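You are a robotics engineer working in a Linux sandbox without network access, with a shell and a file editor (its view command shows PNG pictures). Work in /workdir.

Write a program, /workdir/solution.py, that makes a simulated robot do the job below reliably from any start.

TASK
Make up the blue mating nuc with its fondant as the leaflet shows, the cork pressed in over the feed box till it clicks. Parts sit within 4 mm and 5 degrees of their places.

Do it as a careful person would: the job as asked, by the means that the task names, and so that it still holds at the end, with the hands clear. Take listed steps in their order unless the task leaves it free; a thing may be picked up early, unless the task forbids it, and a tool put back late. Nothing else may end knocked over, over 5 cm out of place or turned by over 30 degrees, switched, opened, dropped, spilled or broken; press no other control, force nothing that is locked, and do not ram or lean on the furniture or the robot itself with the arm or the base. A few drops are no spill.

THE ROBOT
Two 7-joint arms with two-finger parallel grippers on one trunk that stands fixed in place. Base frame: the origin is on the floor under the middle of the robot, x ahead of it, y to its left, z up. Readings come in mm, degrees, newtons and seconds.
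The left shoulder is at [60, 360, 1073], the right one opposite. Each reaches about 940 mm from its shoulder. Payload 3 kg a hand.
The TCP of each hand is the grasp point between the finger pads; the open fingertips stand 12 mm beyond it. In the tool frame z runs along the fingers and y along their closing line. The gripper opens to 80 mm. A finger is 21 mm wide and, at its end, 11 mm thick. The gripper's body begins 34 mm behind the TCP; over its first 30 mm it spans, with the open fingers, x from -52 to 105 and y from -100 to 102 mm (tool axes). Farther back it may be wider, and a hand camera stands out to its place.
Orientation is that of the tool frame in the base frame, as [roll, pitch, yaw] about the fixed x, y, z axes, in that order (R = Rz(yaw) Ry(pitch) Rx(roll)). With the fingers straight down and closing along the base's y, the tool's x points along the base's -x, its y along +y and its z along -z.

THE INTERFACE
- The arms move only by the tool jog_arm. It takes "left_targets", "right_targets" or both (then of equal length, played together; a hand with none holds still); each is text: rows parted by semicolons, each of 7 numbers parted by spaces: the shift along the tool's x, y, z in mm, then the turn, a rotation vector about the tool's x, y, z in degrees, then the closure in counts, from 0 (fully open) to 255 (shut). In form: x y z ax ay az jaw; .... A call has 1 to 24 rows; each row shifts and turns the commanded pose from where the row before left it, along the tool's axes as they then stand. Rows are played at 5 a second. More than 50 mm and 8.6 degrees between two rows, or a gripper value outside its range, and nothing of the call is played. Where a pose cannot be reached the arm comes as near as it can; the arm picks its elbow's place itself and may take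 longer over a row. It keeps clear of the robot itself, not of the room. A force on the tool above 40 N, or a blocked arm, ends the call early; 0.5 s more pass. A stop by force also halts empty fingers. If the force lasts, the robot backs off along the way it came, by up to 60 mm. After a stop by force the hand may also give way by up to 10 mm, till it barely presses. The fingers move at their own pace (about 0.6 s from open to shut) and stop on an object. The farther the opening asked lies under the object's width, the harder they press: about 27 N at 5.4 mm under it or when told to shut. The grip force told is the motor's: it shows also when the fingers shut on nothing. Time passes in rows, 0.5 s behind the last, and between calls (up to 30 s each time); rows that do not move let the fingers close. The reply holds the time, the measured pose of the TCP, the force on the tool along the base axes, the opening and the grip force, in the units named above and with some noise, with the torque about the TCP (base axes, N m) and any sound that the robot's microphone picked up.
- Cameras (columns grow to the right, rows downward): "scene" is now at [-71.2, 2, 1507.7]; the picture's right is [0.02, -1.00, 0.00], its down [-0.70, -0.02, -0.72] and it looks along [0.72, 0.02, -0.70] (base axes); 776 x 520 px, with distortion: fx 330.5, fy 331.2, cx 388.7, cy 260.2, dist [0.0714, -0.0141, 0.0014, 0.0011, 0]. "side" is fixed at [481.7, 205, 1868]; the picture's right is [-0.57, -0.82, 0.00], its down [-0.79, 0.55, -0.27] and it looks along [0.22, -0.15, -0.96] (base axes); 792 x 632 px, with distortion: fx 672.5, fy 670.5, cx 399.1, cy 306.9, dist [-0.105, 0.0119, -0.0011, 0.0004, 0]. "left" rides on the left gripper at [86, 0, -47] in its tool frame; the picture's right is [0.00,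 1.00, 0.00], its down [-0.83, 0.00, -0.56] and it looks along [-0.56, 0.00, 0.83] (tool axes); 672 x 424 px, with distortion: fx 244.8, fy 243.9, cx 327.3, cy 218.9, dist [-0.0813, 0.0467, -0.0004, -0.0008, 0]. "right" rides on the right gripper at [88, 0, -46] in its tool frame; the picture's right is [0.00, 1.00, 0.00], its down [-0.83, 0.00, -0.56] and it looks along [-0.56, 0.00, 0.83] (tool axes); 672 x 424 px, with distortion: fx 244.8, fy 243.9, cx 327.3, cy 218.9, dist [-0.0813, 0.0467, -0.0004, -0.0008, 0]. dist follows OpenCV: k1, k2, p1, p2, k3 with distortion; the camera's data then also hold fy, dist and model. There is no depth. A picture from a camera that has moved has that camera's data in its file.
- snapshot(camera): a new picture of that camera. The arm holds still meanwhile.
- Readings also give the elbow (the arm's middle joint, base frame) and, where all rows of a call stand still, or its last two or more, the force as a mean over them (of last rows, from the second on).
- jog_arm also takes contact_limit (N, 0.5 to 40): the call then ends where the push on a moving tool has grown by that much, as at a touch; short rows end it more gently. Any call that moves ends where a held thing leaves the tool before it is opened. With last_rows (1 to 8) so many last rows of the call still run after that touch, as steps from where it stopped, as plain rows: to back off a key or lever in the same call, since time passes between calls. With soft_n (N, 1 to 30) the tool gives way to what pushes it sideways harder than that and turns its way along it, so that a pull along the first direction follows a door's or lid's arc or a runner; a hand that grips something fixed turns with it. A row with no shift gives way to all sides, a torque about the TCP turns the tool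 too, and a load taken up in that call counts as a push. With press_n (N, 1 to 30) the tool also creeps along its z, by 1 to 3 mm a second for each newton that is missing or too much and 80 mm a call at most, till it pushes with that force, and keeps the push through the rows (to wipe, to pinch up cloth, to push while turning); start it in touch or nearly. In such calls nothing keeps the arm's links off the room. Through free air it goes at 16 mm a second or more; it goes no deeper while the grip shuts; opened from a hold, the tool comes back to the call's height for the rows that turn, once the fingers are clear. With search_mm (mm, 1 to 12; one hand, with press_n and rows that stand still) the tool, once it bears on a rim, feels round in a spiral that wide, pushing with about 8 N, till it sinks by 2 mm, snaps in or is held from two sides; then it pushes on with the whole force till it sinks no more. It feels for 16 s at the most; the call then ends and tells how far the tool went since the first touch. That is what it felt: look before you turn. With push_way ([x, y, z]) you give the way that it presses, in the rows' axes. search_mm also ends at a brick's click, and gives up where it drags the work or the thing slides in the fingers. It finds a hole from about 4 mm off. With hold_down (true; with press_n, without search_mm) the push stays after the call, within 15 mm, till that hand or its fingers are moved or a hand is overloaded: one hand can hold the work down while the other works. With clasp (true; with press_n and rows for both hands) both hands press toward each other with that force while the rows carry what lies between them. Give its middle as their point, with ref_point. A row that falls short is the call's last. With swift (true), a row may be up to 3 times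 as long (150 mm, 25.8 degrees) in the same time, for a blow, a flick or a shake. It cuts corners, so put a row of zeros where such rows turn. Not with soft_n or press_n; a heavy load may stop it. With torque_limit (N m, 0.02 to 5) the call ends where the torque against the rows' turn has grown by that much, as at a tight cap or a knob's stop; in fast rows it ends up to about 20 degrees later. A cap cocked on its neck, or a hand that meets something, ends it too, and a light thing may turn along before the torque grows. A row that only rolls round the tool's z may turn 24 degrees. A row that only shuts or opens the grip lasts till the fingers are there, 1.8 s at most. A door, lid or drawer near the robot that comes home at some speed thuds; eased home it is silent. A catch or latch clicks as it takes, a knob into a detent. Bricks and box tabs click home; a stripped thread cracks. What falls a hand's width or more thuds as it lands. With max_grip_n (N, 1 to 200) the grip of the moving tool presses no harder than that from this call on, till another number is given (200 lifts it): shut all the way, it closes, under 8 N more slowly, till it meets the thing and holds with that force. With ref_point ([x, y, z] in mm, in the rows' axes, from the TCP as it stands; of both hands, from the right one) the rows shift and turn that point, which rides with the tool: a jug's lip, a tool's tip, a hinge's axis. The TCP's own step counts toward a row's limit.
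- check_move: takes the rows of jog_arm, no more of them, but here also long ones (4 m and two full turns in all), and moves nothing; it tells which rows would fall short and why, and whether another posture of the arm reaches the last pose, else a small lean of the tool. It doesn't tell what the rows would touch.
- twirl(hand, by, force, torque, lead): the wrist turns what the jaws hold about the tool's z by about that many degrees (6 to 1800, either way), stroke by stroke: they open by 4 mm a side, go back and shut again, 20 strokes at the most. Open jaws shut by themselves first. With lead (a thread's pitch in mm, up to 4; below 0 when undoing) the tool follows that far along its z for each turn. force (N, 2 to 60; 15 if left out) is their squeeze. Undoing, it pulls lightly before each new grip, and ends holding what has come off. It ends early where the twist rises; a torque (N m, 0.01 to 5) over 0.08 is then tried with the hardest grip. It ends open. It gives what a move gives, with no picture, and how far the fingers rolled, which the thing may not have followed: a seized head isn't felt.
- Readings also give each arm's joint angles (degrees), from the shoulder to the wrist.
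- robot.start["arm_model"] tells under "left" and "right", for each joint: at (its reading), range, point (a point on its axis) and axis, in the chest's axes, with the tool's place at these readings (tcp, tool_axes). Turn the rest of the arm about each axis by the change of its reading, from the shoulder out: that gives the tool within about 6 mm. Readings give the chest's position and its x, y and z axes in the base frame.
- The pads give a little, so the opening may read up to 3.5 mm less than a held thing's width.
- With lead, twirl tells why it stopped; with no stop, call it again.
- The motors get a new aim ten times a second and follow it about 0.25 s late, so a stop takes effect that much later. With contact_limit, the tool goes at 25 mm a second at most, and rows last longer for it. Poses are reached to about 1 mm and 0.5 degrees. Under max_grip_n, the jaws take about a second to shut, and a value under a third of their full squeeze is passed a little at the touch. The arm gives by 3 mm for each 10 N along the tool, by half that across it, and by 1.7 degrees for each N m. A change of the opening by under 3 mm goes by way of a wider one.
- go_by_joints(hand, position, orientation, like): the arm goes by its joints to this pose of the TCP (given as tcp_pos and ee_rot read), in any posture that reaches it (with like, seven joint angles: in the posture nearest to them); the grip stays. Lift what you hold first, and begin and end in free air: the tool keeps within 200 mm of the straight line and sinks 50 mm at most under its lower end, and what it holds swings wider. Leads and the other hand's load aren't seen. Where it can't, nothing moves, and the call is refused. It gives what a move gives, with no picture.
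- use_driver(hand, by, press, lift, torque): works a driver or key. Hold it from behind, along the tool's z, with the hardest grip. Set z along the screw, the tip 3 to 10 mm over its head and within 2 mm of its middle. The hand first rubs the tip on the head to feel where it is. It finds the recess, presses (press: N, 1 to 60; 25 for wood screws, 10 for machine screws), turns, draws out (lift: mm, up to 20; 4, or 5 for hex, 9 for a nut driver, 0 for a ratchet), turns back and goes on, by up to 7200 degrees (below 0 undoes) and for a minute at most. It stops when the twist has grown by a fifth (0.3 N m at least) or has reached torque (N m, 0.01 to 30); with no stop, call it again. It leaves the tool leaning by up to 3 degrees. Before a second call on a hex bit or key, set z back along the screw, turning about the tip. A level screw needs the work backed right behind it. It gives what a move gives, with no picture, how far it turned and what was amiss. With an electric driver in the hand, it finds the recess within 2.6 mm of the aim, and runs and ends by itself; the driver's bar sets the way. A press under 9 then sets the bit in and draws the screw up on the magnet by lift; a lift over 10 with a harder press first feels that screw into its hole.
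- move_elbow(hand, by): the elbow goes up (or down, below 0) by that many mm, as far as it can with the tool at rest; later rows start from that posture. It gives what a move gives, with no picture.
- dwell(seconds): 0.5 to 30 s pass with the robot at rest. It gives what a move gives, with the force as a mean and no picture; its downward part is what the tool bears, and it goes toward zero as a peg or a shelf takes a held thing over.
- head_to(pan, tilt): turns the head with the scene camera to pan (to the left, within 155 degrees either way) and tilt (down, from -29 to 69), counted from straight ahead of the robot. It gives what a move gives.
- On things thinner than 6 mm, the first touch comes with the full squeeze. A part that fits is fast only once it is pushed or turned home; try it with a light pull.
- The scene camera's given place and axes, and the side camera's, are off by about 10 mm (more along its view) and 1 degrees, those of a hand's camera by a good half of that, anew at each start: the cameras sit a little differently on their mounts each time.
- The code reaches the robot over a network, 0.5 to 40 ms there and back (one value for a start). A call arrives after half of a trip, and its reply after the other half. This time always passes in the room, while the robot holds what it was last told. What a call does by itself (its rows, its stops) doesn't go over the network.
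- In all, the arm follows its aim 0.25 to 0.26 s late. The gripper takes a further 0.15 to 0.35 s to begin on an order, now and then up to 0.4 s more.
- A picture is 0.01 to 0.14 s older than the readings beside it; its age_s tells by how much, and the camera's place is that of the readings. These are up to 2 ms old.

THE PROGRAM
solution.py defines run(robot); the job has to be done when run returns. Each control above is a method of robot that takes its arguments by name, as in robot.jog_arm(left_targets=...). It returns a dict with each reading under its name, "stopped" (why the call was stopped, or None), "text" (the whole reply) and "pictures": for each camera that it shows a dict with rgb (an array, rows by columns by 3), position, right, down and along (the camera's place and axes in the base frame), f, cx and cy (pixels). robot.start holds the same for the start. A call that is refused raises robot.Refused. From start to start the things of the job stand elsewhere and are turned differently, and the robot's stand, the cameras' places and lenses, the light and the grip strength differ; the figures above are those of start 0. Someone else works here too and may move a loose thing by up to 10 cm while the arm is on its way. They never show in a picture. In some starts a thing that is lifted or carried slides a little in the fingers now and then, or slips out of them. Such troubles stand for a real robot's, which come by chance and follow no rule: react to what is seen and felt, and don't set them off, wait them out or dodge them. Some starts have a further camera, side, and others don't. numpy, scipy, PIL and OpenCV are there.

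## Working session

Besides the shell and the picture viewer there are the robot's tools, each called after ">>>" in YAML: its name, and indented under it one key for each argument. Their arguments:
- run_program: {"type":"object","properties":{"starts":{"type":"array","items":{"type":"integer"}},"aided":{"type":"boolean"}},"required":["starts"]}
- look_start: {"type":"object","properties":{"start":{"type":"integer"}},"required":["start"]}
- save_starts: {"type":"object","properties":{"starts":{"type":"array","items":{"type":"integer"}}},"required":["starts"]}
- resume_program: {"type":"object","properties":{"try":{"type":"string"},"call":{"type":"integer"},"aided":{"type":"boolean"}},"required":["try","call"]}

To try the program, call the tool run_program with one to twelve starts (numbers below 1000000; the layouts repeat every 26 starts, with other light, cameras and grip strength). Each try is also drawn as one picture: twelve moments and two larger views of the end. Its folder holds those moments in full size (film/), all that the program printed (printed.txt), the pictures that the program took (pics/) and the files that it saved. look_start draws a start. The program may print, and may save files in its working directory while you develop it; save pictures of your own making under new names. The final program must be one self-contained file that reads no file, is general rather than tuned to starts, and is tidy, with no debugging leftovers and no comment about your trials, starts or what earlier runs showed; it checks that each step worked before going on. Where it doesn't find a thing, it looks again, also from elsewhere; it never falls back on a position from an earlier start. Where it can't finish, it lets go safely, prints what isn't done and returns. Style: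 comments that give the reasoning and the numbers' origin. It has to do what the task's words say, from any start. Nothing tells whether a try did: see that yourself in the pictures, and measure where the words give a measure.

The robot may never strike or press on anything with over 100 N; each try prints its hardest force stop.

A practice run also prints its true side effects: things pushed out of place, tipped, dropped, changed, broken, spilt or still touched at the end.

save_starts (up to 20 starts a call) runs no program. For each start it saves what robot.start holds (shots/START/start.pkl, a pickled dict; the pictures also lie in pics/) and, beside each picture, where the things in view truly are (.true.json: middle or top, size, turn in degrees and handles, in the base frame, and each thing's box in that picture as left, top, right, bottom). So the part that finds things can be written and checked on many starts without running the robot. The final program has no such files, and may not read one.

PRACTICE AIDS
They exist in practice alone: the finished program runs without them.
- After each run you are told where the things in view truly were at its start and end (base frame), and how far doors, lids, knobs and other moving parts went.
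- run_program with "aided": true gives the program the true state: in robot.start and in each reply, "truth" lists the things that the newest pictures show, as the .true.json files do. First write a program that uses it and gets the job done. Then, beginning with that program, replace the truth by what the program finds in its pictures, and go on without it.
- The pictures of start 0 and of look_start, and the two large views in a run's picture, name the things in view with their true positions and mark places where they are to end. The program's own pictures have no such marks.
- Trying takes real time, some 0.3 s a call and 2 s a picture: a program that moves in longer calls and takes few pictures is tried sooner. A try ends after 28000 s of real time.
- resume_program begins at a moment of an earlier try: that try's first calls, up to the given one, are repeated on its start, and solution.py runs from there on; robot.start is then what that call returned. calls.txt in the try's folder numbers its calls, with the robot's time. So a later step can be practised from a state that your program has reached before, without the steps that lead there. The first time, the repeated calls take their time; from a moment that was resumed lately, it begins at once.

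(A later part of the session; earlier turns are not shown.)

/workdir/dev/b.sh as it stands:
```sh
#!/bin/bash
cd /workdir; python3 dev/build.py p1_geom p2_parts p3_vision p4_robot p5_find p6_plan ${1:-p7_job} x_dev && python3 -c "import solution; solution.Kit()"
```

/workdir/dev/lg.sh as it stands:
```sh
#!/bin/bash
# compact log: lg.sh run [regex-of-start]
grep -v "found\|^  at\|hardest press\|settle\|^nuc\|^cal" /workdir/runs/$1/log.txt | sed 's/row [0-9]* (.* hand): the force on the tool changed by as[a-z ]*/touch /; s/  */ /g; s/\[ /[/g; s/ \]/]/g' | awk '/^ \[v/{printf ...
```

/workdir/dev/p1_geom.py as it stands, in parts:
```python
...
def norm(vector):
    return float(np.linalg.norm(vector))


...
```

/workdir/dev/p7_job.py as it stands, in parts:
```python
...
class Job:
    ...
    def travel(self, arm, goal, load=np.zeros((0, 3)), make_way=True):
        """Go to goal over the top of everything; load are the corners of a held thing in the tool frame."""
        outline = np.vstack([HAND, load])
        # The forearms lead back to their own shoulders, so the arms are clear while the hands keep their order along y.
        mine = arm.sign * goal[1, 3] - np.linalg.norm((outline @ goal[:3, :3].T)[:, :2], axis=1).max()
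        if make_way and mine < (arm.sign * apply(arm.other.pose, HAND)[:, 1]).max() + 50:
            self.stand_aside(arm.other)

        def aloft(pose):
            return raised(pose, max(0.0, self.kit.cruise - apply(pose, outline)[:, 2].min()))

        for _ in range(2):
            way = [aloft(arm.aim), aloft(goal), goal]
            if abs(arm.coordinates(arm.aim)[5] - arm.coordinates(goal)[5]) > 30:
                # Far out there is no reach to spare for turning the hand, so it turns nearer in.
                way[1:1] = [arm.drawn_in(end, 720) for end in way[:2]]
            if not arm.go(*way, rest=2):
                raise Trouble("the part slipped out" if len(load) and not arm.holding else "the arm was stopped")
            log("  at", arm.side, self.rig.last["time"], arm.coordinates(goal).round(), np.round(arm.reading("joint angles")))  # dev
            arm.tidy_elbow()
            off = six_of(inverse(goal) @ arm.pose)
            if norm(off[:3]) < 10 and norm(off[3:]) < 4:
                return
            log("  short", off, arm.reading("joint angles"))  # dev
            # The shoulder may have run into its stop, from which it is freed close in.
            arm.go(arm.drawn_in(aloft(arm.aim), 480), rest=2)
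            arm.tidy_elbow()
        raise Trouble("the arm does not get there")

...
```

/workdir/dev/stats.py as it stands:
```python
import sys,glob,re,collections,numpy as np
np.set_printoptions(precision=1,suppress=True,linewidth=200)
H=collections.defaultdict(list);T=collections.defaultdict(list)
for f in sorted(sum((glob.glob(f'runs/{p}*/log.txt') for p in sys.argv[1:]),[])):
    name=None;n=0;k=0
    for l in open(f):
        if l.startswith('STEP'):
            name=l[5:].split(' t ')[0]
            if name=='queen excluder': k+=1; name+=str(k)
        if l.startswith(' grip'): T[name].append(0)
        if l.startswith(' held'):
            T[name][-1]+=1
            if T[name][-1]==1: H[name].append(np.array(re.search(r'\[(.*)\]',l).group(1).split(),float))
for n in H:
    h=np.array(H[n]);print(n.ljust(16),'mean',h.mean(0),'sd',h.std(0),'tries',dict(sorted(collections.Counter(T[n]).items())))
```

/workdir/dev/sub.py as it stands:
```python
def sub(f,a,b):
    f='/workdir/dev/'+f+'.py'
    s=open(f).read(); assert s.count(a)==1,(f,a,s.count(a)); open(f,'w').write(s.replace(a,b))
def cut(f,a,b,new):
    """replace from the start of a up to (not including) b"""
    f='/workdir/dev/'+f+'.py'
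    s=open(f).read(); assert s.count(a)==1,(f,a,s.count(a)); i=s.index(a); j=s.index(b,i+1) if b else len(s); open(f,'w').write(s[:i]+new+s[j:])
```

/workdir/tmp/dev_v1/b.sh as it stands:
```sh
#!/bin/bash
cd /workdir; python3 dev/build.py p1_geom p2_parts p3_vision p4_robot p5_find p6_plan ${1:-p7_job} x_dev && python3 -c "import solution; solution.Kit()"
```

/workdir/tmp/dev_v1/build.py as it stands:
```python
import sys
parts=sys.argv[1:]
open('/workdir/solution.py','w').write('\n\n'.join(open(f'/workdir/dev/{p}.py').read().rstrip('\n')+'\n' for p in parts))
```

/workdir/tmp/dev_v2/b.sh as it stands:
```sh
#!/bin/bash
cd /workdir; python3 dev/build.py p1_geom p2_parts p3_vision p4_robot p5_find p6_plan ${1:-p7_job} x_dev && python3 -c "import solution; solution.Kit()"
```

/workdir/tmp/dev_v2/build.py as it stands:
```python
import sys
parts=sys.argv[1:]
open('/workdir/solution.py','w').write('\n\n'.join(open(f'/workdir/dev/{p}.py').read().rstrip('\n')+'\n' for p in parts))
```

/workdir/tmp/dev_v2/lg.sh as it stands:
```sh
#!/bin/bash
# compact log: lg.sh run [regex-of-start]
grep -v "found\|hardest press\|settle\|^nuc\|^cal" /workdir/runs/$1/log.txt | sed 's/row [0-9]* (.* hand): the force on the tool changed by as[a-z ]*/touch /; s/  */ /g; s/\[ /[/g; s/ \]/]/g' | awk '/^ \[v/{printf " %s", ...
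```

>>> run_program:
  starts: [156,162,152,154,160,139,143,144,145,146,147,148]

```text
start 156: the program ran to its end; ended at 832 s after 511 calls; force stops 0; side effects: none; picture: runs/024_start156/film.png
truly, at the start (base frame, mm): mating nuc middle [648.0, 25.0, 800.0], turned -92.0 degrees; comb frame middle [653.0, 388.0, 811.0], turned -87.0 degrees; comb frame middle [655.0, 343.0, 811.0], turned -87.0 degrees; comb frame middle [657.0, 298.0, 811.0], turned -87.0 degrees; comb frame middle [660.0, 253.0, 811.0], turned -87.0 degrees; entrance gate middle [815.0, 87.0, 801.0], turned -80.0 degrees; queen excluder middle [825.0, 33.0, 799.0], turned -80.0 degrees; vent screen middle [834.0, -22.0, 780.0], turned -80.0 degrees; feed box middle [609.0, -191.0, 790.0], turned -92.0 degrees; fondant block middle [618.0, -368.0, 783.0], turned -164.0 degrees; fondant block middle [645.0, -286.0, 783.0], turned -120.0 degrees; inner cover middle [868.0, -251.0, 750.0], turned 96.0 degrees; nuc roof middle [858.0, 320.0, 769.0], turned 87.0 degrees; cork middle [703.0, -150.0, 750.0], turned -82.0 degrees; frame stand middle [656.0, 320.0, 796.0], turned -87.0 degrees
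truly, at the end (base frame, mm): mating nuc middle [648.0, 26.0, 800.0], turned -91.0 degrees; comb frame middle [651.0, 101.0, 812.0], turned 89.0 degrees; comb frame middle [650.0, 68.0, 812.0], turned -91.0 degrees; comb frame middle [649.0, 34.0, 812.0], turned 88.0 degrees; comb frame middle [648.0, 1.0, 812.0], turned 89.0 degrees; entrance gate middle [650.0, 128.0, 803.0], turned 89.0 degrees; queen excluder middle [647.0, -19.0, 805.0], turned 89.0 degrees; vent screen middle [645.0, -100.0, 824.0], turned -92.0 degrees; feed box middle [646.0, -56.0, 802.0], turned 89.0 degrees; fondant block middle [670.0, -55.0, 799.0], turned -91.0 degrees; fondant block middle [623.0, -56.0, 799.0], turned -91.0 degrees; inner cover middle [648.0, 14.0, 870.0], turned -91.0 degrees; nuc roof middle [647.0, 13.0, 880.0], turned 89.0 degrees; cork middle [646.0, -56.0, 869.0], turned -23.0 degrees; comb honey pack middle [655.0, 720.0, 749.0], turned -85.0 degrees; brown gift box right inner wall middle [690.0, 853.0, 741.0], turned to -0.0 degrees (shut 90.0, open 0.0)
truly, parts that move: brown gift box right inner wall turns from 90 (shut) to 0 (open) degrees: -0 at the start, -0 to -0 on the way, -0 at the end
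The nuc is made up.

start 162: the program ran to its end; ended at 709 s after 431 calls; force stops 0; side effects: none; picture: runs/024_start162/film.png
truly, at the start (base frame, mm): mating nuc middle [632.0, -59.0, 800.0], turned -91.0 degrees; comb frame middle [621.0, 301.0, 811.0], turned -81.0 degrees; comb frame middle [629.0, 257.0, 811.0], turned -81.0 degrees; comb frame middle [636.0, 212.0, 811.0], turned -81.0 degrees; comb frame middle [643.0, 168.0, 811.0], turned -81.0 degrees; entrance gate middle [805.0, -34.0, 801.0], turned -87.0 degrees; queen excluder middle [807.0, -89.0, 799.0], turned -87.0 degrees; vent screen middle [810.0, -145.0, 780.0], turned -87.0 degrees; feed box middle [658.0, -256.0, 790.0], turned -76.0 degrees; fondant block middle [557.0, -288.0, 783.0], turned 89.0 degrees; fondant block middle [709.0, -356.0, 783.0], turned -147.0 degrees; inner cover middle [851.0, -429.0, 750.0], turned 90.0 degrees; nuc roof middle [889.0, 169.0, 769.0], turned 81.0 degrees; cork middle [623.0, -491.0, 750.0], turned 117.0 degrees; frame stand middle [632.0, 235.0, 796.0], turned -81.0 degrees; slotted block middle [807.0, -91.0, 753.0], turned -87.0 degrees
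truly, at the end (base frame, mm): mating nuc middle [634.0, -59.0, 800.0], turned -91.0 degrees; comb frame middle [634.0, -83.0, 812.0], turned 89.0 degrees; comb frame middle [634.0, -50.0, 812.0], turned 89.0 degrees; comb frame middle [635.0, -17.0, 812.0], turned 90.0 degrees; comb frame middle [635.0, 16.0, 812.0], turned 89.0 degrees; entrance gate middle [634.0, 42.0, 803.0], turned -91.0 degrees; queen excluder middle [634.0, -104.0, 805.0], turned -91.0 degrees; vent screen middle [633.0, -186.0, 824.0], turned -91.0 degrees; feed box middle [632.0, -141.0, 802.0], turned -91.0 degrees; fondant block middle [657.0, -140.0, 799.0], turned 90.0 degrees; fondant block middle [610.0, -140.0, 799.0], turned -91.0 degrees; inner cover middle [635.0, -72.0, 870.0], turned -91.0 degrees; nuc roof middle [634.0, -72.0, 880.0], turned 89.0 degrees; cork middle [634.0, -142.0, 869.0], turned -19.0 degrees; comb honey pack middle [655.0, 620.0, 749.0], turned -85.0 degrees; brown gift box right inner wall middle [690.0, 753.0, 741.0], turned to -0.0 degrees (shut 90.0, open 0.0)
truly, parts that move: brown gift box right inner wall turns from 90 (shut) to 0 (open) degrees: -0 at the start, -0 to -0 on the way, -0 at the end
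The nuc is made up.

start 152: the program ran to its end; ended at 787 s after 449 calls; force stops 0; side effects: none; picture: runs/024_start152/film.png
truly, at the start (base frame, mm): mating nuc middle [639.0, 161.0, 800.0], turned -97.0 degrees; comb frame middle [673.0, 514.0, 811.0], turned -88.0 degrees; comb frame middle [674.0, 469.0, 811.0], turned -88.0 degrees; comb frame middle [675.0, 424.0, 811.0], turned -88.0 degrees; comb frame middle [677.0, 379.0, 811.0], turned -88.0 degrees; entrance gate middle [811.0, 160.0, 801.0], turned -94.0 degrees; queen excluder middle [807.0, 105.0, 799.0], turned -94.0 degrees; vent screen middle [804.0, 50.0, 780.0], turned -94.0 degrees; feed box middle [634.0, -72.0, 790.0], turned -95.0 degrees; fondant block middle [704.0, -302.0, 783.0], turned 12.0 degrees; fondant block middle [594.0, -155.0, 783.0], turned -96.0 degrees; inner cover middle [845.0, -149.0, 750.0], turned 98.0 degrees; nuc roof middle [949.0, 472.0, 769.0], turned 107.0 degrees; cork middle [609.0, -240.0, 750.0], turned 51.0 degrees; slotted block middle [807.0, 103.0, 753.0], turned -94.0 degrees
truly, at the end (base frame, mm): mating nuc middle [639.0, 160.0, 800.0], turned -96.0 degrees; comb frame middle [637.0, 137.0, 812.0], turned -96.0 degrees; comb frame middle [640.0, 170.0, 812.0], turned -97.0 degrees; comb frame middle [645.0, 202.0, 812.0], turned -96.0 degrees; comb frame middle [647.0, 235.0, 812.0], turned -96.0 degrees; entrance gate middle [651.0, 262.0, 803.0], turned -97.0 degrees; queen excluder middle [635.0, 116.0, 805.0], turned -96.0 degrees; vent screen middle [625.0, 36.0, 824.0], turned -97.0 degrees; feed box middle [630.0, 78.0, 802.0], turned 83.0 degrees; fondant block middle [606.0, 83.0, 799.0],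 turned 84.0 degrees; fondant block middle [654.0, 76.0, 799.0], turned -97.0 degrees; inner cover middle [638.0, 148.0, 870.0], turned -96.0 degrees; nuc roof middle [883.0, 471.0, 769.0], turned 107.0 degrees; cork middle [630.0, 78.0, 869.0], turned 94.0 degrees; frame stand middle [602.0, 434.0, 796.0], turned -77.0 degrees; comb honey pack middle [655.0, 820.0, 749.0], turned -85.0 degrees
Stopped: the arm does not get there.
Not in place: roof.

start 154: the program ran to its end; ended at 739 s after 445 calls; force stops 0; side effects: none; picture: runs/024_start154/film.png
truly, at the start (base frame, mm): mating nuc middle [625.0, 152.0, 800.0], turned -91.0 degrees; comb frame middle [634.0, 500.0, 811.0], turned -79.0 degrees; comb frame middle [642.0, 455.0, 811.0], turned -79.0 degrees; comb frame middle [651.0, 411.0, 811.0], turned -79.0 degrees; comb frame middle [660.0, 367.0, 811.0], turned -79.0 degrees; entrance gate middle [801.0, 144.0, 801.0], turned -93.0 degrees; queen excluder middle [798.0, 89.0, 799.0], turned -93.0 degrees; vent screen middle [795.0, 34.0, 780.0], turned -93.0 degrees; feed box middle [654.0, -56.0, 790.0], turned -81.0 degrees; fondant block middle [592.0, -172.0, 783.0], turned 40.0 degrees; fondant block middle [684.0, -154.0, 783.0], turned 18.0 degrees; inner cover middle [840.0, -176.0, 750.0], turned 71.0 degrees; nuc roof middle [868.0, 328.0, 769.0], turned -87.0 degrees; cork middle [670.0, -226.0, 750.0], turned -2.0 degrees; frame stand middle [647.0, 433.0, 796.0], turned -79.0 degrees
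truly, at the end (base frame, mm): mating nuc middle [627.0, 151.0, 800.0], turned -91.0 degrees; comb frame middle [627.0, 128.0, 812.0], turned 89.0 degrees; comb frame middle [627.0, 160.0, 812.0], turned 89.0 degrees; comb frame middle [629.0, 193.0, 812.0], turned 89.0 degrees; comb frame middle [628.0, 226.0, 812.0], turned -91.0 degrees; entrance gate middle [629.0, 254.0, 803.0], turned -90.0 degrees; queen excluder middle [626.0, 107.0, 805.0], turned 89.0 degrees; vent screen middle [624.0, 26.0, 824.0], turned -91.0 degrees; feed box middle [626.0, 69.0, 802.0], turned 89.0 degrees; fondant block middle [650.0, 70.0, 799.0], turned 88.0 degrees; fondant block middle [603.0, 70.0, 799.0], turned 89.0 degrees; inner cover middle [626.0, 139.0, 870.0], turned -91.0 degrees; nuc roof middle [627.0, 138.0, 880.0], turned -91.0 degrees; cork middle [625.0, 69.0, 869.0], turned 117.0 degrees; comb honey pack middle [655.0, 820.0, 749.0], turned -85.0 degrees; frame stand middle [647.0, 433.0, 796.0], turned -79.0 degrees
The nuc is made up.

start 160: the program ran to its end; ended at 692 s after 423 calls; force stops 0; side effects: none; picture: runs/024_start160/film.png
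truly, at the start (base frame, mm): mating nuc middle [636.0, 104.0, 800.0], turned -87.0 degrees; comb frame middle [634.0, 461.0, 811.0], turned -82.0 degrees; comb frame middle [640.0, 416.0, 811.0], turned -82.0 degrees; comb frame middle [646.0, 372.0, 811.0], turned -82.0 degrees; comb frame middle [652.0, 327.0, 811.0], turned -82.0 degrees; entrance gate middle [813.0, 153.0, 801.0], turned -83.0 degrees; queen excluder middle [819.0, 98.0, 799.0], turned -83.0 degrees; vent screen middle [826.0, 43.0, 780.0], turned -83.0 degrees; feed box middle [693.0, -112.0, 790.0], turned 81.0 degrees; fondant block middle [644.0, -288.0, 783.0], turned -85.0 degrees; fondant block middle [730.0, -208.0, 783.0], turned -39.0 degrees; inner cover middle [902.0, -148.0, 750.0], turned 92.0 degrees; nuc roof middle [875.0, 364.0, 769.0], turned -97.0 degrees; cork middle [752.0, -308.0, 750.0], turned -99.0 degrees; frame stand middle [643.0, 394.0, 796.0], turned -82.0 degrees; slotted block middle [820.0, 96.0, 753.0], turned -83.0 degrees
truly, at the end (base frame, mm): mating nuc middle [636.0, 103.0, 800.0], turned -87.0 degrees; comb frame middle [637.0, 79.0, 812.0], turned 93.0 degrees; comb frame middle [636.0, 112.0, 812.0], turned -87.0 degrees; comb frame middle [633.0, 178.0, 812.0], turned 93.0 degrees; comb frame middle [634.0, 145.0, 812.0], turned -87.0 degrees; entrance gate middle [631.0, 205.0, 803.0], turned -87.0 degrees; queen excluder middle [639.0, 59.0, 805.0], turned -87.0 degrees; vent screen middle [641.0, -24.0, 824.0], turned -87.0 degrees; feed box middle [640.0, 20.0, 802.0], turned 92.0 degrees; fondant block middle [616.0, 22.0, 799.0], turned -87.0 degrees; fondant block middle [663.0, 22.0, 799.0], turned 93.0 degrees; inner cover middle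 [637.0, 91.0, 870.0], turned -88.0 degrees; nuc roof middle [636.0, 91.0, 880.0], turned -88.0 degrees; cork middle [640.0, 21.0, 869.0], turned 54.0 degrees; comb honey pack middle [655.0, 770.0, 749.0], turned -85.0 degrees; frame stand middle [643.0, 394.0, 796.0], turned -82.0 degrees
The nuc is made up.

start 139: the program ran to its end; ended at 656 s after 391 calls; force stops 0; side effects: none; picture: runs/024_start139/film.png
truly, at the start (base frame, mm): mating nuc middle [660.0, 92.0, 800.0], turned -90.0 degrees; comb frame middle [648.0, 413.0, 811.0], turned -96.0 degrees; comb frame middle [643.0, 369.0, 811.0], turned -96.0 degrees; comb frame middle [637.0, 324.0, 811.0], turned -96.0 degrees; comb frame middle [632.0, 279.0, 811.0], turned -96.0 degrees; entrance gate middle [808.0, 146.0, 801.0], turned -82.0 degrees; queen excluder middle [816.0, 91.0, 799.0], turned -82.0 degrees; vent screen middle [823.0, 36.0, 780.0], turned -82.0 degrees; feed box middle [622.0, -142.0, 790.0], turned 166.0 degrees; fondant block middle [629.0, -271.0, 783.0], turned -22.0 degrees; fondant block middle [706.0, -185.0, 783.0], turned 88.0 degrees; inner cover middle [845.0, -176.0, 750.0], turned -87.0 degrees; nuc roof middle [847.0, 338.0, 769.0], turned -98.0 degrees; cork middle [554.0, 28.0, 750.0], turned -87.0 degrees; frame stand middle [640.0, 346.0, 796.0], turned -96.0 degrees
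truly, at the end (base frame, mm): mating nuc middle [661.0, 92.0, 800.0], turned -90.0 degrees; comb frame middle [661.0, 134.0, 812.0], turned -90.0 degrees; comb frame middle [661.0, 166.0, 812.0], turned 90.0 degrees; comb frame middle [661.0, 67.0, 812.0], turned 90.0 degrees; comb frame middle [660.0, 101.0, 812.0], turned 90.0 degrees; entrance gate middle [662.0, 193.0, 803.0], turned 90.0 degrees; queen excluder middle [662.0, 48.0, 805.0], turned -90.0 degrees; vent screen middle [660.0, -34.0, 824.0], turned -90.0 degrees; feed box middle [661.0, 11.0, 802.0], turned -90.0 degrees; fondant block middle [637.0, 10.0, 799.0], turned 90.0 degrees; fondant block middle [684.0, 9.0, 799.0], turned 89.0 degrees; inner cover middle [661.0, 79.0, 870.0], turned -90.0 degrees; nuc roof middle [660.0, 79.0, 880.0], turned -90.0 degrees; cork middle [661.0, 9.0, 869.0], turned -96.0 degrees; comb honey pack middle [655.0, 770.0, 749.0], turned -85.0 degrees; brown gift box right inner wall middle [690.0, 903.0, 741.0], turned to -0.0 degrees (shut 90.0, open 0.0)
truly, parts that move: brown gift box right inner wall turns from 90 (shut) to 0 (open) degrees: -0 at the start, -0 to -0 on the way, -0 at the end
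The nuc is made up.

start 143: the program ran to its end; ended at 739 s after 452 calls; force stops 0; side effects: none; picture: runs/024_start143/film.png
truly, at the start (base frame, mm): mating nuc middle [659.0, 56.0, 800.0], turned -87.0 degrees; comb frame middle [625.0, 372.0, 811.0], turned -87.0 degrees; comb frame middle [628.0, 327.0, 811.0], turned -87.0 degrees; comb frame middle [630.0, 282.0, 811.0], turned -87.0 degrees; comb frame middle [633.0, 237.0, 811.0], turned -87.0 degrees; entrance gate middle [816.0, 82.0, 801.0], turned -95.0 degrees; queen excluder middle [812.0, 27.0, 799.0], turned -95.0 degrees; vent screen middle [807.0, -28.0, 780.0], turned -95.0 degrees; feed box middle [608.0, -164.0, 790.0], turned 31.0 degrees; fondant block middle [630.0, -345.0, 783.0], turned -16.0 degrees; fondant block middle [714.0, -228.0, 783.0], turned -63.0 degrees; inner cover middle [863.0, -238.0, 750.0], turned -102.0 degrees; nuc roof middle [852.0, 292.0, 769.0], turned -95.0 degrees; cork middle [730.0, -355.0, 750.0], turned 75.0 degrees; frame stand middle [629.0, 305.0, 796.0], turned -87.0 degrees
truly, at the end (base frame, mm): mating nuc middle [659.0, 57.0, 800.0], turned -87.0 degrees; comb frame middle [655.0, 131.0, 812.0], turned 93.0 degrees; comb frame middle [656.0, 99.0, 812.0], turned 93.0 degrees; comb frame middle [660.0, 33.0, 812.0], turned 93.0 degrees; comb frame middle [658.0, 65.0, 812.0], turned 93.0 degrees; entrance gate middle [653.0, 158.0, 803.0], turned -86.0 degrees; queen excluder middle [660.0, 13.0, 805.0], turned -87.0 degrees; vent screen middle [666.0, -70.0, 824.0], turned -87.0 degrees; feed box middle [662.0, -25.0, 802.0], turned -87.0 degrees; fondant block middle [687.0, -24.0, 799.0], turned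 93.0 degrees; fondant block middle [640.0, -27.0, 799.0], turned -87.0 degrees; inner cover middle [661.0, 46.0, 870.0], turned -86.0 degrees; nuc roof middle [660.0, 46.0, 880.0], turned -87.0 degrees; cork middle [665.0, -24.0, 869.0], turned 60.0 degrees; comb honey pack middle [655.0, 720.0, 749.0], turned -85.0 degrees; brown gift box right inner wall middle [690.0, 853.0, 741.0], turned to -0.0 degrees (shut 90.0, open 0.0)
truly, parts that move: brown gift box right inner wall turns from 90 (shut) to 0 (open) degrees: -0 at the start, -0 to -0 on the way, -0 at the end
The nuc is made up.

start 144: the program ran to its end; ended at 628 s after 368 calls; force stops 0; side effects: none; picture: runs/024_start144/film.png
truly, at the start (base frame, mm): mating nuc middle [633.0, -73.0, 800.0], turned -89.0 degrees; comb frame middle [644.0, 283.0, 811.0], turned -97.0 degrees; comb frame middle [639.0, 238.0, 811.0], turned -97.0 degrees; comb frame middle [634.0, 194.0, 811.0], turned -97.0 degrees; comb frame middle [629.0, 149.0, 811.0], turned -97.0 degrees; entrance gate middle [845.0, -27.0, 801.0], turned -113.0 degrees; queen excluder middle [823.0, -78.0, 799.0], turned -113.0 degrees; vent screen middle [802.0, -130.0, 780.0], turned -113.0 degrees; feed box middle [609.0, -301.0, 790.0], turned -140.0 degrees; fondant block middle [570.0, -512.0, 783.0], turned 13.0 degrees; fondant block middle [778.0, -526.0, 783.0], turned 157.0 degrees; inner cover middle [833.0, -330.0, 750.0], turned -94.0 degrees; nuc roof middle [846.0, 315.0, 769.0], turned 76.0 degrees; cork middle [644.0, -476.0, 750.0], turned 81.0 degrees; frame stand middle [637.0, 216.0, 796.0], turned -97.0 degrees
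truly, at the end (base frame, mm): mating nuc middle [633.0, -73.0, 800.0], turned -89.0 degrees; comb frame middle [632.0, -64.0, 812.0], turned 91.0 degrees; comb frame middle [634.0, -97.0, 812.0], turned -88.0 degrees; comb frame middle [632.0, 2.0, 812.0], turned -89.0 degrees; comb frame middle [631.0, -32.0, 812.0], turned -89.0 degrees; entrance gate middle [631.0, 29.0, 803.0], turned -89.0 degrees; queen excluder middle [635.0, -118.0, 805.0], turned -89.0 degrees; vent screen middle [636.0, -199.0, 824.0], turned 92.0 degrees; feed box middle [635.0, -154.0, 802.0], turned -88.0 degrees; fondant block middle [611.0, -155.0, 799.0], turned 91.0 degrees; fondant block middle [660.0, -153.0, 799.0], turned -89.0 degrees; inner cover middle [634.0, -84.0, 870.0], turned -89.0 degrees; nuc roof middle [634.0, -84.0, 880.0], turned 91.0 degrees; comb honey pack middle [655.0, 620.0, 749.0], turned -85.0 degrees; brown gift box right inner wall middle [690.0, 753.0, 741.0], turned to -0.0 degrees (shut 90.0, open 0.0); brown gift box right wall top middle [690.0, 784.0, 741.0], turned to -0.0 degrees (shut 90.0, open 0.0)
truly, parts that move: brown gift box right inner wall turns from 90 (shut) to 0 (open) degrees: -0 at the start, -0 to -0 on the way, -0 at the end; brown gift box right wall top turns from 90 (shut) to 0 (open) degrees: -0 at the start, -0 to -0 on the way, -0 at the end
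The nuc is made up.

start 145: the program ran to its end; ended at 637 s after 390 calls; force stops 0; side effects: none; picture: runs/024_start145/film.png
truly, at the start (base frame, mm): mating nuc middle [646.0, 91.0, 800.0], turned -88.0 degrees; comb frame middle [647.0, 462.0, 811.0], turned -96.0 degrees; comb frame middle [642.0, 417.0, 811.0], turned -96.0 degrees; comb frame middle [637.0, 372.0, 811.0], turned -96.0 degrees; comb frame middle [632.0, 327.0, 811.0], turned -96.0 degrees; entrance gate middle [821.0, 130.0, 801.0], turned -83.0 degrees; queen excluder middle [827.0, 75.0, 799.0], turned -83.0 degrees; vent screen middle [834.0, 20.0, 780.0], turned -83.0 degrees; feed box middle [617.0, -117.0, 790.0], turned -95.0 degrees; fondant block middle [590.0, -209.0, 783.0], turned -178.0 degrees; fondant block middle [668.0, -282.0, 783.0], turned 179.0 degrees; inner cover middle [820.0, -218.0, 750.0], turned -105.0 degrees; nuc roof middle [841.0, 370.0, 769.0], turned -87.0 degrees; cork middle [598.0, -327.0, 750.0], turned 167.0 degrees; frame stand middle [640.0, 394.0, 796.0], turned -96.0 degrees
truly, at the end (base frame, mm): mating nuc middle [646.0, 91.0, 800.0], turned -89.0 degrees; comb frame middle [645.0, 99.0, 812.0], turned -89.0 degrees; comb frame middle [645.0, 132.0, 812.0], turned -89.0 degrees; comb frame middle [644.0, 165.0, 812.0], turned -88.0 degrees; comb frame middle [646.0, 67.0, 812.0], turned -89.0 degrees; entrance gate middle [644.0, 192.0, 803.0], turned -89.0 degrees; queen excluder middle [646.0, 47.0, 805.0], turned 91.0 degrees; vent screen middle [649.0, -36.0, 824.0], turned -89.0 degrees; feed box middle [647.0, 10.0, 802.0], turned -89.0 degrees; fondant block middle [671.0, 11.0, 799.0],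 turned 93.0 degrees; fondant block middle [625.0, 10.0, 799.0], turned -89.0 degrees; inner cover middle [646.0, 79.0, 870.0], turned -89.0 degrees; nuc roof middle [646.0, 78.0, 880.0], turned -88.0 degrees; cork middle [648.0, 9.0, 869.0], turned -152.0 degrees; comb honey pack middle [655.0, 770.0, 749.0], turned -85.0 degrees; frame stand middle [640.0, 394.0, 796.0], turned -96.0 degrees
The nuc is made up.

start 146: the program ran to its end; ended at 654 s after 378 calls; force stops 0; side effects: none; picture: runs/024_start146/film.png
truly, at the start (base frame, mm): mating nuc middle [649.0, 66.0, 800.0], turned -89.0 degrees; comb frame middle [657.0, 423.0, 811.0], turned -88.0 degrees; comb frame middle [659.0, 378.0, 811.0], turned -88.0 degrees; comb frame middle [660.0, 333.0, 811.0], turned -88.0 degrees; comb frame middle [662.0, 288.0, 811.0], turned -88.0 degrees; entrance gate middle [827.0, 95.0, 801.0], turned -86.0 degrees; queen excluder middle [831.0, 40.0, 799.0], turned -86.0 degrees; vent screen middle [835.0, -16.0, 780.0], turned -86.0 degrees; feed box middle [597.0, -184.0, 790.0], turned -97.0 degrees; fondant block middle [599.0, -287.0, 783.0], turned -41.0 degrees; fondant block middle [705.0, -183.0, 783.0], turned 64.0 degrees; inner cover middle [839.0, -257.0, 750.0], turned -87.0 degrees; nuc roof middle [838.0, 291.0, 769.0], turned -88.0 degrees; cork middle [719.0, -338.0, 750.0], turned -145.0 degrees; frame stand middle [660.0, 356.0, 796.0], turned -88.0 degrees; slotted block middle [831.0, 38.0, 753.0], turned -86.0 degrees
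truly, at the end (base frame, mm): mating nuc middle [649.0, 65.0, 800.0], turned -90.0 degrees; comb frame middle [649.0, 106.0, 812.0], turned -90.0 degrees; comb frame middle [648.0, 140.0, 812.0], turned 90.0 degrees; comb frame middle [650.0, 75.0, 812.0], turned 90.0 degrees; comb frame middle [649.0, 41.0, 812.0], turned 90.0 degrees; entrance gate middle [650.0, 167.0, 803.0], turned 91.0 degrees; queen excluder middle [650.0, 20.0, 805.0], turned -90.0 degrees; vent screen middle [650.0, -62.0, 824.0], turned -90.0 degrees; feed box middle [649.0, -18.0, 802.0], turned 90.0 degrees; fondant block middle [674.0, -16.0, 799.0], turned 91.0 degrees; fondant block middle [626.0, -17.0, 799.0], turned 90.0 degrees; inner cover middle [649.0, 52.0, 870.0], turned -90.0 degrees; nuc roof middle [648.0, 53.0, 880.0], turned -90.0 degrees; cork middle [650.0, -18.0, 869.0], turned 75.0 degrees; comb honey pack middle [655.0, 720.0, 749.0], turned -85.0 degrees; brown gift box right inner wall middle [690.0, 853.0, 741.0], turned to -0.0 degrees (shut 90.0, open 0.0)
truly, parts that move: brown gift box right inner wall turns from 90 (shut) to 0 (open) degrees: -0 at the start, -0 to -0 on the way, -0 at the end
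The nuc is made up.

start 147: the program ran to its end; ended at 793 s after 475 calls; force stops 0; side effects: none; picture: runs/024_start147/film.png
truly, at the start (base frame, mm): mating nuc middle [628.0, 28.0, 800.0], turned -80.0 degrees; comb frame middle [643.0, 379.0, 811.0], turned -96.0 degrees; comb frame middle [638.0, 334.0, 811.0], turned -96.0 degrees; comb frame middle [633.0, 290.0, 811.0], turned -96.0 degrees; comb frame middle [628.0, 245.0, 811.0], turned -96.0 degrees; entrance gate middle [811.0, 70.0, 801.0], turned -101.0 degrees; queen excluder middle [800.0, 16.0, 799.0], turned -101.0 degrees; vent screen middle [789.0, -38.0, 780.0], turned -101.0 degrees; feed box middle [665.0, -197.0, 790.0], turned -100.0 degrees; fondant block middle [693.0, -308.0, 783.0], turned -101.0 degrees; fondant block middle [783.0, -420.0, 783.0], turned 169.0 degrees; inner cover middle [836.0, -222.0, 750.0], turned -88.0 degrees; nuc roof middle [826.0, 274.0, 769.0], turned -94.0 degrees; cork middle [686.0, -428.0, 750.0], turned 38.0 degrees; frame stand middle [635.0, 312.0, 796.0], turned -96.0 degrees; slotted block middle [800.0, 14.0, 753.0], turned -101.0 degrees
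truly, at the end (base frame, mm): mating nuc middle [628.0, 28.0, 800.0], turned -80.0 degrees; comb frame middle [614.0, 102.0, 812.0], turned -80.0 degrees; comb frame middle [626.0, 36.0, 812.0], turned 100.0 degrees; comb frame middle [632.0, 5.0, 812.0], turned 100.0 degrees; comb frame middle [619.0, 70.0, 812.0], turned -80.0 degrees; entrance gate middle [609.0, 128.0, 803.0], turned -80.0 degrees; queen excluder middle [636.0, -15.0, 805.0], turned -80.0 degrees; vent screen middle [650.0, -95.0, 824.0], turned 100.0 degrees; feed box middle [643.0, -53.0, 802.0], turned -80.0 degrees; fondant block middle [620.0, -57.0, 799.0], turned -80.0 degrees; fondant block middle [666.0, -47.0, 799.0], turned -79.0 degrees; inner cover middle [630.0, 16.0, 870.0], turned -79.0 degrees; nuc roof middle [630.0, 16.0, 880.0], turned -79.0 degrees; cork middle [643.0, -52.0, 869.0], turned -91.0 degrees; comb honey pack middle [655.0, 720.0, 749.0], turned -85.0 degrees; brown gift box right inner wall middle [690.0, 853.0, 741.0], turned to -0.0 degrees (shut 90.0, open 0.0)
truly, parts that move: brown gift box right inner wall turns from 90 (shut) to 0 (open) degrees: -0 at the start, -0 to -0 on the way, -0 at the end
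The nuc is made up.

start 148: the program ran to its end; ended at 679 s after 409 calls; force stops 0; side effects: none; picture: runs/024_start148/film.png
truly, at the start (base frame, mm): mating nuc middle [660.0, 33.0, 800.0], turned -87.0 degrees; comb frame middle [644.0, 365.0, 811.0], turned -95.0 degrees; comb frame middle [640.0, 320.0, 811.0], turned -95.0 degrees; comb frame middle [635.0, 275.0, 811.0], turned -95.0 degrees; comb frame middle [631.0, 230.0, 811.0], turned -95.0 degrees; entrance gate middle [887.0, 91.0, 801.0], turned -109.0 degrees; queen excluder middle [869.0, 39.0, 799.0], turned -109.0 degrees; vent screen middle [851.0, -14.0, 780.0], turned -109.0 degrees; feed box middle [674.0, -185.0, 790.0], turned -94.0 degrees; fondant block middle [649.0, -272.0, 783.0], turned -177.0 degrees; fondant block middle [657.0, -445.0, 783.0], turned 55.0 degrees; inner cover middle [849.0, -235.0, 750.0], turned -79.0 degrees; nuc roof middle [848.0, 291.0, 769.0], turned -94.0 degrees; cork middle [639.0, -342.0, 750.0], turned -177.0 degrees; frame stand middle [637.0, 298.0, 796.0], turned -95.0 degrees
truly, at the end (base frame, mm): mating nuc middle [660.0, 34.0, 800.0], turned -87.0 degrees; comb frame middle [655.0, 109.0, 812.0], turned -87.0 degrees; comb frame middle [660.0, 43.0, 812.0], turned 93.0 degrees; comb frame middle [661.0, 10.0, 812.0], turned 93.0 degrees; comb frame middle [658.0, 75.0, 812.0], turned 93.0 degrees; entrance gate middle [654.0, 136.0, 803.0], turned 93.0 degrees; queen excluder middle [663.0, -11.0, 805.0], turned -87.0 degrees; vent screen middle [667.0, -93.0, 824.0], turned -87.0 degrees; feed box middle [664.0, -48.0, 802.0], turned 92.0 degrees; fondant block middle [688.0, -45.0, 799.0],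 turned -87.0 degrees; fondant block middle [640.0, -48.0, 799.0], turned 93.0 degrees; inner cover middle [661.0, 22.0, 870.0], turned -87.0 degrees; nuc roof middle [660.0, 21.0, 880.0], turned -87.0 degrees; cork middle [664.0, -48.0, 869.0], turned 45.0 degrees; comb honey pack middle [655.0, 720.0, 749.0], turned -85.0 degrees; brown gift box right inner wall middle [690.0, 853.0, 741.0], turned to -0.0 degrees (shut 90.0, open 0.0)
truly, parts that move: brown gift box right inner wall turns from 90 (shut) to 0 (open) degrees: -0 at the start, -0 to -0 on the way, -0 at the end
The nuc is made up.
```

```bash
cd /workdir; export OMP_NUM_THREADS=1; awk '/STEP roof/{p=1} p' runs/024_start152/log.txt | grep -v "found \(nuc\|slotted\)" | sed 's/  */ /g' | cut -c1-170 | head -70; grep -h "TROUBLE" runs/024*/log.txt | sed 's/ t [0-9.]*$//' | sort | uniq -c
```

```text
STEP roof t 691.0
 slide left [20.7 66.9 0. ] [ 920.6 406.1 786.9 -0. 25. -162.8]
 at left 700.1 [ 921. 406. 817. -0. 25. -163.] [ -4. 70. 2. 52. -14. 35. -156.]
 settle 4 [-0.7 0.6 -0.2] [-0.1 0.4 0.3]
 STOP left row 8 (left hand): the force on the tool changed by as much [922.2 406. 791.3] goal [923.7 405.3 782. ] [-0.5, 0.4, -0.6]
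 at right 717.2 [ 620. -660. 1060. 0. 0. 90.] [ 21. 26. -58. 98. 24. 69. -133.]
 at left 720.0 [ 654. 280. 1112. 0. 34. -180.] [ -6. -5. 13. 131. -10. 20. -163.]
 at right 723.6 [ 654. -280. 1112. 0. 34. 180.] [ 64. -10. -56. 130. -29. 23. -150.]
 elbow [ 64. -10. -56. 130. -29. 23. -150.]
 elbow [ 64. -10. -56. 130. -29. 23. -150.]
 found roof [883.1 472. 107. ] 0.76
 found frame stand [674.8 445.7 91.7] 0.67
 [v66]
 slide left [-42.4 26.5 0. ] [ 840.9 459.2 787.8 0. 10. -163. ]
 at left 731.3 [ 841. 459. 818. 0. 10. -163.] [ -10. 58. 5. 71. -8. 42. -165.]
 short [-5.6 -2.9 10.6 0.1 -0.6 -0.6] [-10.5, 57.9, 4.7, 70.7, -8.1, 42.4, -165.1]
 at left 736.8 [ 841. 459. 818. 0. 10. -163.] [ -10. 57. 5. 72. -8. 42. -165.]
 short [-7.4 -1.3 9.2 0.1 -0.6 -0.4] [-10.5, 57.4, 4.8, 71.5, -8.3, 42.2, -165.1]
TROUBLE roof the arm does not get there t 739.4
 at left 741.5 [ 654. 280. 1112. 0. 34. -180.] [ -7. -5. 14. 131. -9. 20. -164.]
 at right 742.7 [ 654. -280. 1112. 0. 34. 180.] [ 64. -9. -57. 130. -28. 23. -152.]
 elbow [ 64. -9. -57. 130. -28. 23. -152.]
 elbow [ 64. -9. -57. 130. -28. 23. -152.]
 found roof [883.1 471.8 106.9] 0.69
 found frame stand [602.1 433.7 102.9] 0.73
 [v67]
 slide left [ 8.7 28.7 0. ] [840.9 459. 787.8 -0. -10. 16.9]
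 at left 755.4 [841. 459. 818. -0. -10. 17.] [-4. 58. -4. 70. 2. 42. 10.]
 short [ 4.8 1.2 11.6 -0.2 0.5 -0.3] [-4.0, 58.2, -4.3, 70.3, 2.5, 42.3, 9.6]
 at left 760.9 [841. 459. 818. -0. -10. 17.] [-4. 58. -5. 72. 3. 42. 9.]
 short [ 7.5 4.3 11.1 -0.2 0.5 -0.3] [-3.7, 57.5, -4.9, 71.8, 3.2, 41.6, 8.9]
TROUBLE roof the arm does not get there t 763.4
 at left 770.1 [ 654. 280. 1112. 0. 34. -180.] [ 12. -4. -4. 131. -13. 20. -161.]
 short [-3.9 -1.6 9.1 0.3 -0.5 -0.5] [11.5, -4.3, -4.2, 131.2, -13.3, 20.3, -161.1]
 at left 773.2 [ 654. 280. 1112. 0. 34. -180.] [ 13. -5. -6. 132. -14. 20. -160.]
 short [-6.3 -0.7 8.7 0.3 -0.5 -0.5] [13.0, -4.6, -5.6, 131.6, -13.9, 20.2, -160.5]
 at left 778.3 [ 620. 660. 1060. 0. 0. -90.] [ -13. 17. -17. 100. 5. 65. -121.]
 short [ 1. -1.9 10.4 0.7 -0.1 -0.4] [-13.0, 16.9, -17.1, 100.0, 5.2, 64.6, -121.3]
 at left 781.8 [ 620. 660. 1060. 0. 0. -90.] [ -13. 17. -17. 100. 5. 64. -121.]
 short [ 1.7 -1.5 11.5 0.6 -0.1 -0.4] [-12.8, 17.1, -17.3, 99.9, 5.3, 64.5, -121.4]
 at right 787.2 [ 620. -660. 1060. 0. 0. 90.] [ 22. 27. -59. 98. 25. 69. -134.]
      1 TROUBLE fondant block no hand gets at the fondant block
      2 TROUBLE inner cover the inner cover is not where it was
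      4 TROUBLE roof the arm does not get there
```

```bash
cd /workdir; export OMP_NUM_THREADS=1; grep -c "short" runs/02[14]*/log.txt | grep -v ":0"; grep -c "elbow" runs/02[14]*/log.txt | grep -v ":0" | tr '\n' ' '; f=$(grep -l "no hand gets at the fondant" runs/024*/log.txt); echo $f; dev/lg.sh $(basename $(dirname $f)) | grep -B22 -A22 "no hand gets" | grep -v "^ see" | cut -c1-130; python3 dev/stats.py 024 | tail -20
```

```text
runs/021_start137/log.txt:1
runs/021_start138/log.txt:2
runs/024_start147/log.txt:1
runs/024_start152/log.txt:8
runs/024_start162/log.txt:4
runs/021_start137/log.txt:2 runs/021_start138/log.txt:2 runs/021_start140/log.txt:2 runs/024_start144/log.txt:2 runs/024_start152/log.txt:6 runs/024_start144/log.txt
 grip 67.5 43.9 [-0.4, 0.0, -0.6]
 held [-0.1 0.2 -0. -0. -0.1 0.2] 0.71
 down 27.4 [-1.1 0.2 28.2] [-0.2, -0.5, -0.5] 67.5
 fits [75 68 41 28]
 placed [1.1 0.6 0. 0.6 0.2 -0.2] 0.76 [v21]
STEP fondant block t 255.6
 plan right [777.7 -524.9 823. 0. 0. -22.7] open 58 price 0.0 [v22]
 grip 41.7 44.3 [-0.1, -0.7, -0.4]
 held [-0.8 0.3 -0.1 0.5 0.6 0.] 0.62
 STOP right touch [635.2 -155.6 840.] goal [634.2 -155.6 836.3] [-0.4, 0.3, -3.1]
 down 0.0 [-0. 0.1 1.1] [-0.4, 0.3, -3.1] 41.7
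 fits [80 37 46 28]
 placed [0. -23.1 0.1 -0.1 0. -0.1] 0.8 [v25]
 slide right [-0.1 23.1 0.1] [635.2 -154.7 854.1 0.1 -0. 91.1]
 STOP right touch [635.3 -155.7 854.] goal [636.2 -154.6 846.4] [0.2, 0.5, -0.3]
 fits [84 52 58 39]
 placed [-0.2 1.2 0.2 0. 0.3 -0.6] 0.84 [v26]
STEP fondant block t 304.5
TROUBLE fondant block no hand gets at the fondant block t 304.5
 elbow [44. -6. -36. 131. -21. 21. -156.]
 elbow [44. -6. -36. 131. -21. 21. -156.] [v27]
 plan right [570. -511.3 823. 0. 0. 13.2] open 58 price 8.6 [v28]
 grip 41.8 43.9 [0.7, -0.4, 0.5]
 held [-1.2 0. -0.2 -0.4 1. -0.3] 0.65
 down 35.2 [-0.3 -0.1 35.] [0.3, 0.1, -2.6] 41.8
 fits [92 50 55 47]
 placed [-0.4 0.3 0.2 -0. -0.3 0.2] 0.92 [v31]
STEP fondant block t 354.1
 fits [79 46 55 35]
 placed [-0.7 1.2 0.1 -0. -0.3 -0.6] 0.79 [v32]
STEP comb frame t 354.1
 plan left [639.4 238.7 856. 0. 0. -6.4] open 28 price 6.1 [v33]
 shifted? comb frame [-90. 0.] [98. 0.]
 grip 19.1 44.4 [0.6, -0.2, -0.3]
 held [0.6 -0. -0.9 -0.2 -0.2 0.2] 0.88
entrance gate    mean [0.4 0.1 1.2 0.  0.2 0.1] sd [2.1 0.2 2.  0.  0.8 0.3] tries {1: 10, 2: 2}
vent screen      mean [ 0.2  0.1  0.1  0.  -0.1  0.2] sd [1.5 0.2 0.9 0.  0.6 0.2] tries {1: 23, 2: 1}
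queen excluder1  mean [-0.1  0.   0.5  0.  -0.1  0.2] sd [1.1 0.2 0.9 0.  0.3 0.2] tries {1: 11, 2: 1}
feed box         mean [-0.   0.2  0.7  0.  -0.   0.1] sd [0.3 0.2 1.1 0.2 0.1 0.1] tries {1: 11, 2: 1}
fondant block    mean [-0.3  0.1  0.1 -0.   0.4 -0.1] sd [1.1 0.2 2.2 0.3 1.  0.7] tries {1: 24}
comb frame       mean [-0.1  0.   0.  -0.  -0.2  0.1] sd [0.5 0.2 0.8 0.7 0.3 0.2] tries {1: 48}
inner cover      mean [0.5 0.1 0.4 0.1 0.  0.1] sd [0.8 0.1 0.5 0.2 0.3 0.2] tries {0: 2, 1: 12}
cork             mean [-0.   0.  -0.8  0.   0.   0. ] sd [0.1 0.1 4.4 0.  0.  0. ] tries {1: 12}
roof             mean [ 0.3  0.3  1.2  0.3 -0.1  0.1] sd [0.6 0.3 3.5 0.3 0.2 0.2] tries {1: 11}
```

```bash
cd /workdir; export OMP_NUM_THREADS=1; cat > tmp/e.py <<'E'
exec(open('/workdir/dev/sub.py').read())
sub('p7_job','''        for _ in range(2):
            way = [aloft(arm.aim)''','''        for _ in range(2):
            if norm((arm.aim - arm.pose)[:3, 3]) > 3:
                arm.aim = arm.pose  # each push leaves the two apart by what the arm gave
            way = [aloft(arm.aim)''')
E
python3 tmp/e.py; dev/b.sh; ls tmp/*leaf* tmp/*.png 2>/dev/null | head -20; ls runs | head -8
```

```text
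tmp/a.png
tmp/all.png
tmp/b.png
tmp/h.png
tmp/l015.png
tmp/l019.png
tmp/l022.png
tmp/l025.png
tmp/lay.png
tmp/leaf.png
tmp/leaf.png
tmp/m.png
tmp/r033.png
tmp/r036.png
tmp/r040.png
tmp/r043.png
tmp/r047.png
tmp/r051.png
003_start0
004_start0
005_start0
006_start0
007_start0
008_start1
008_start10
008_start18
```

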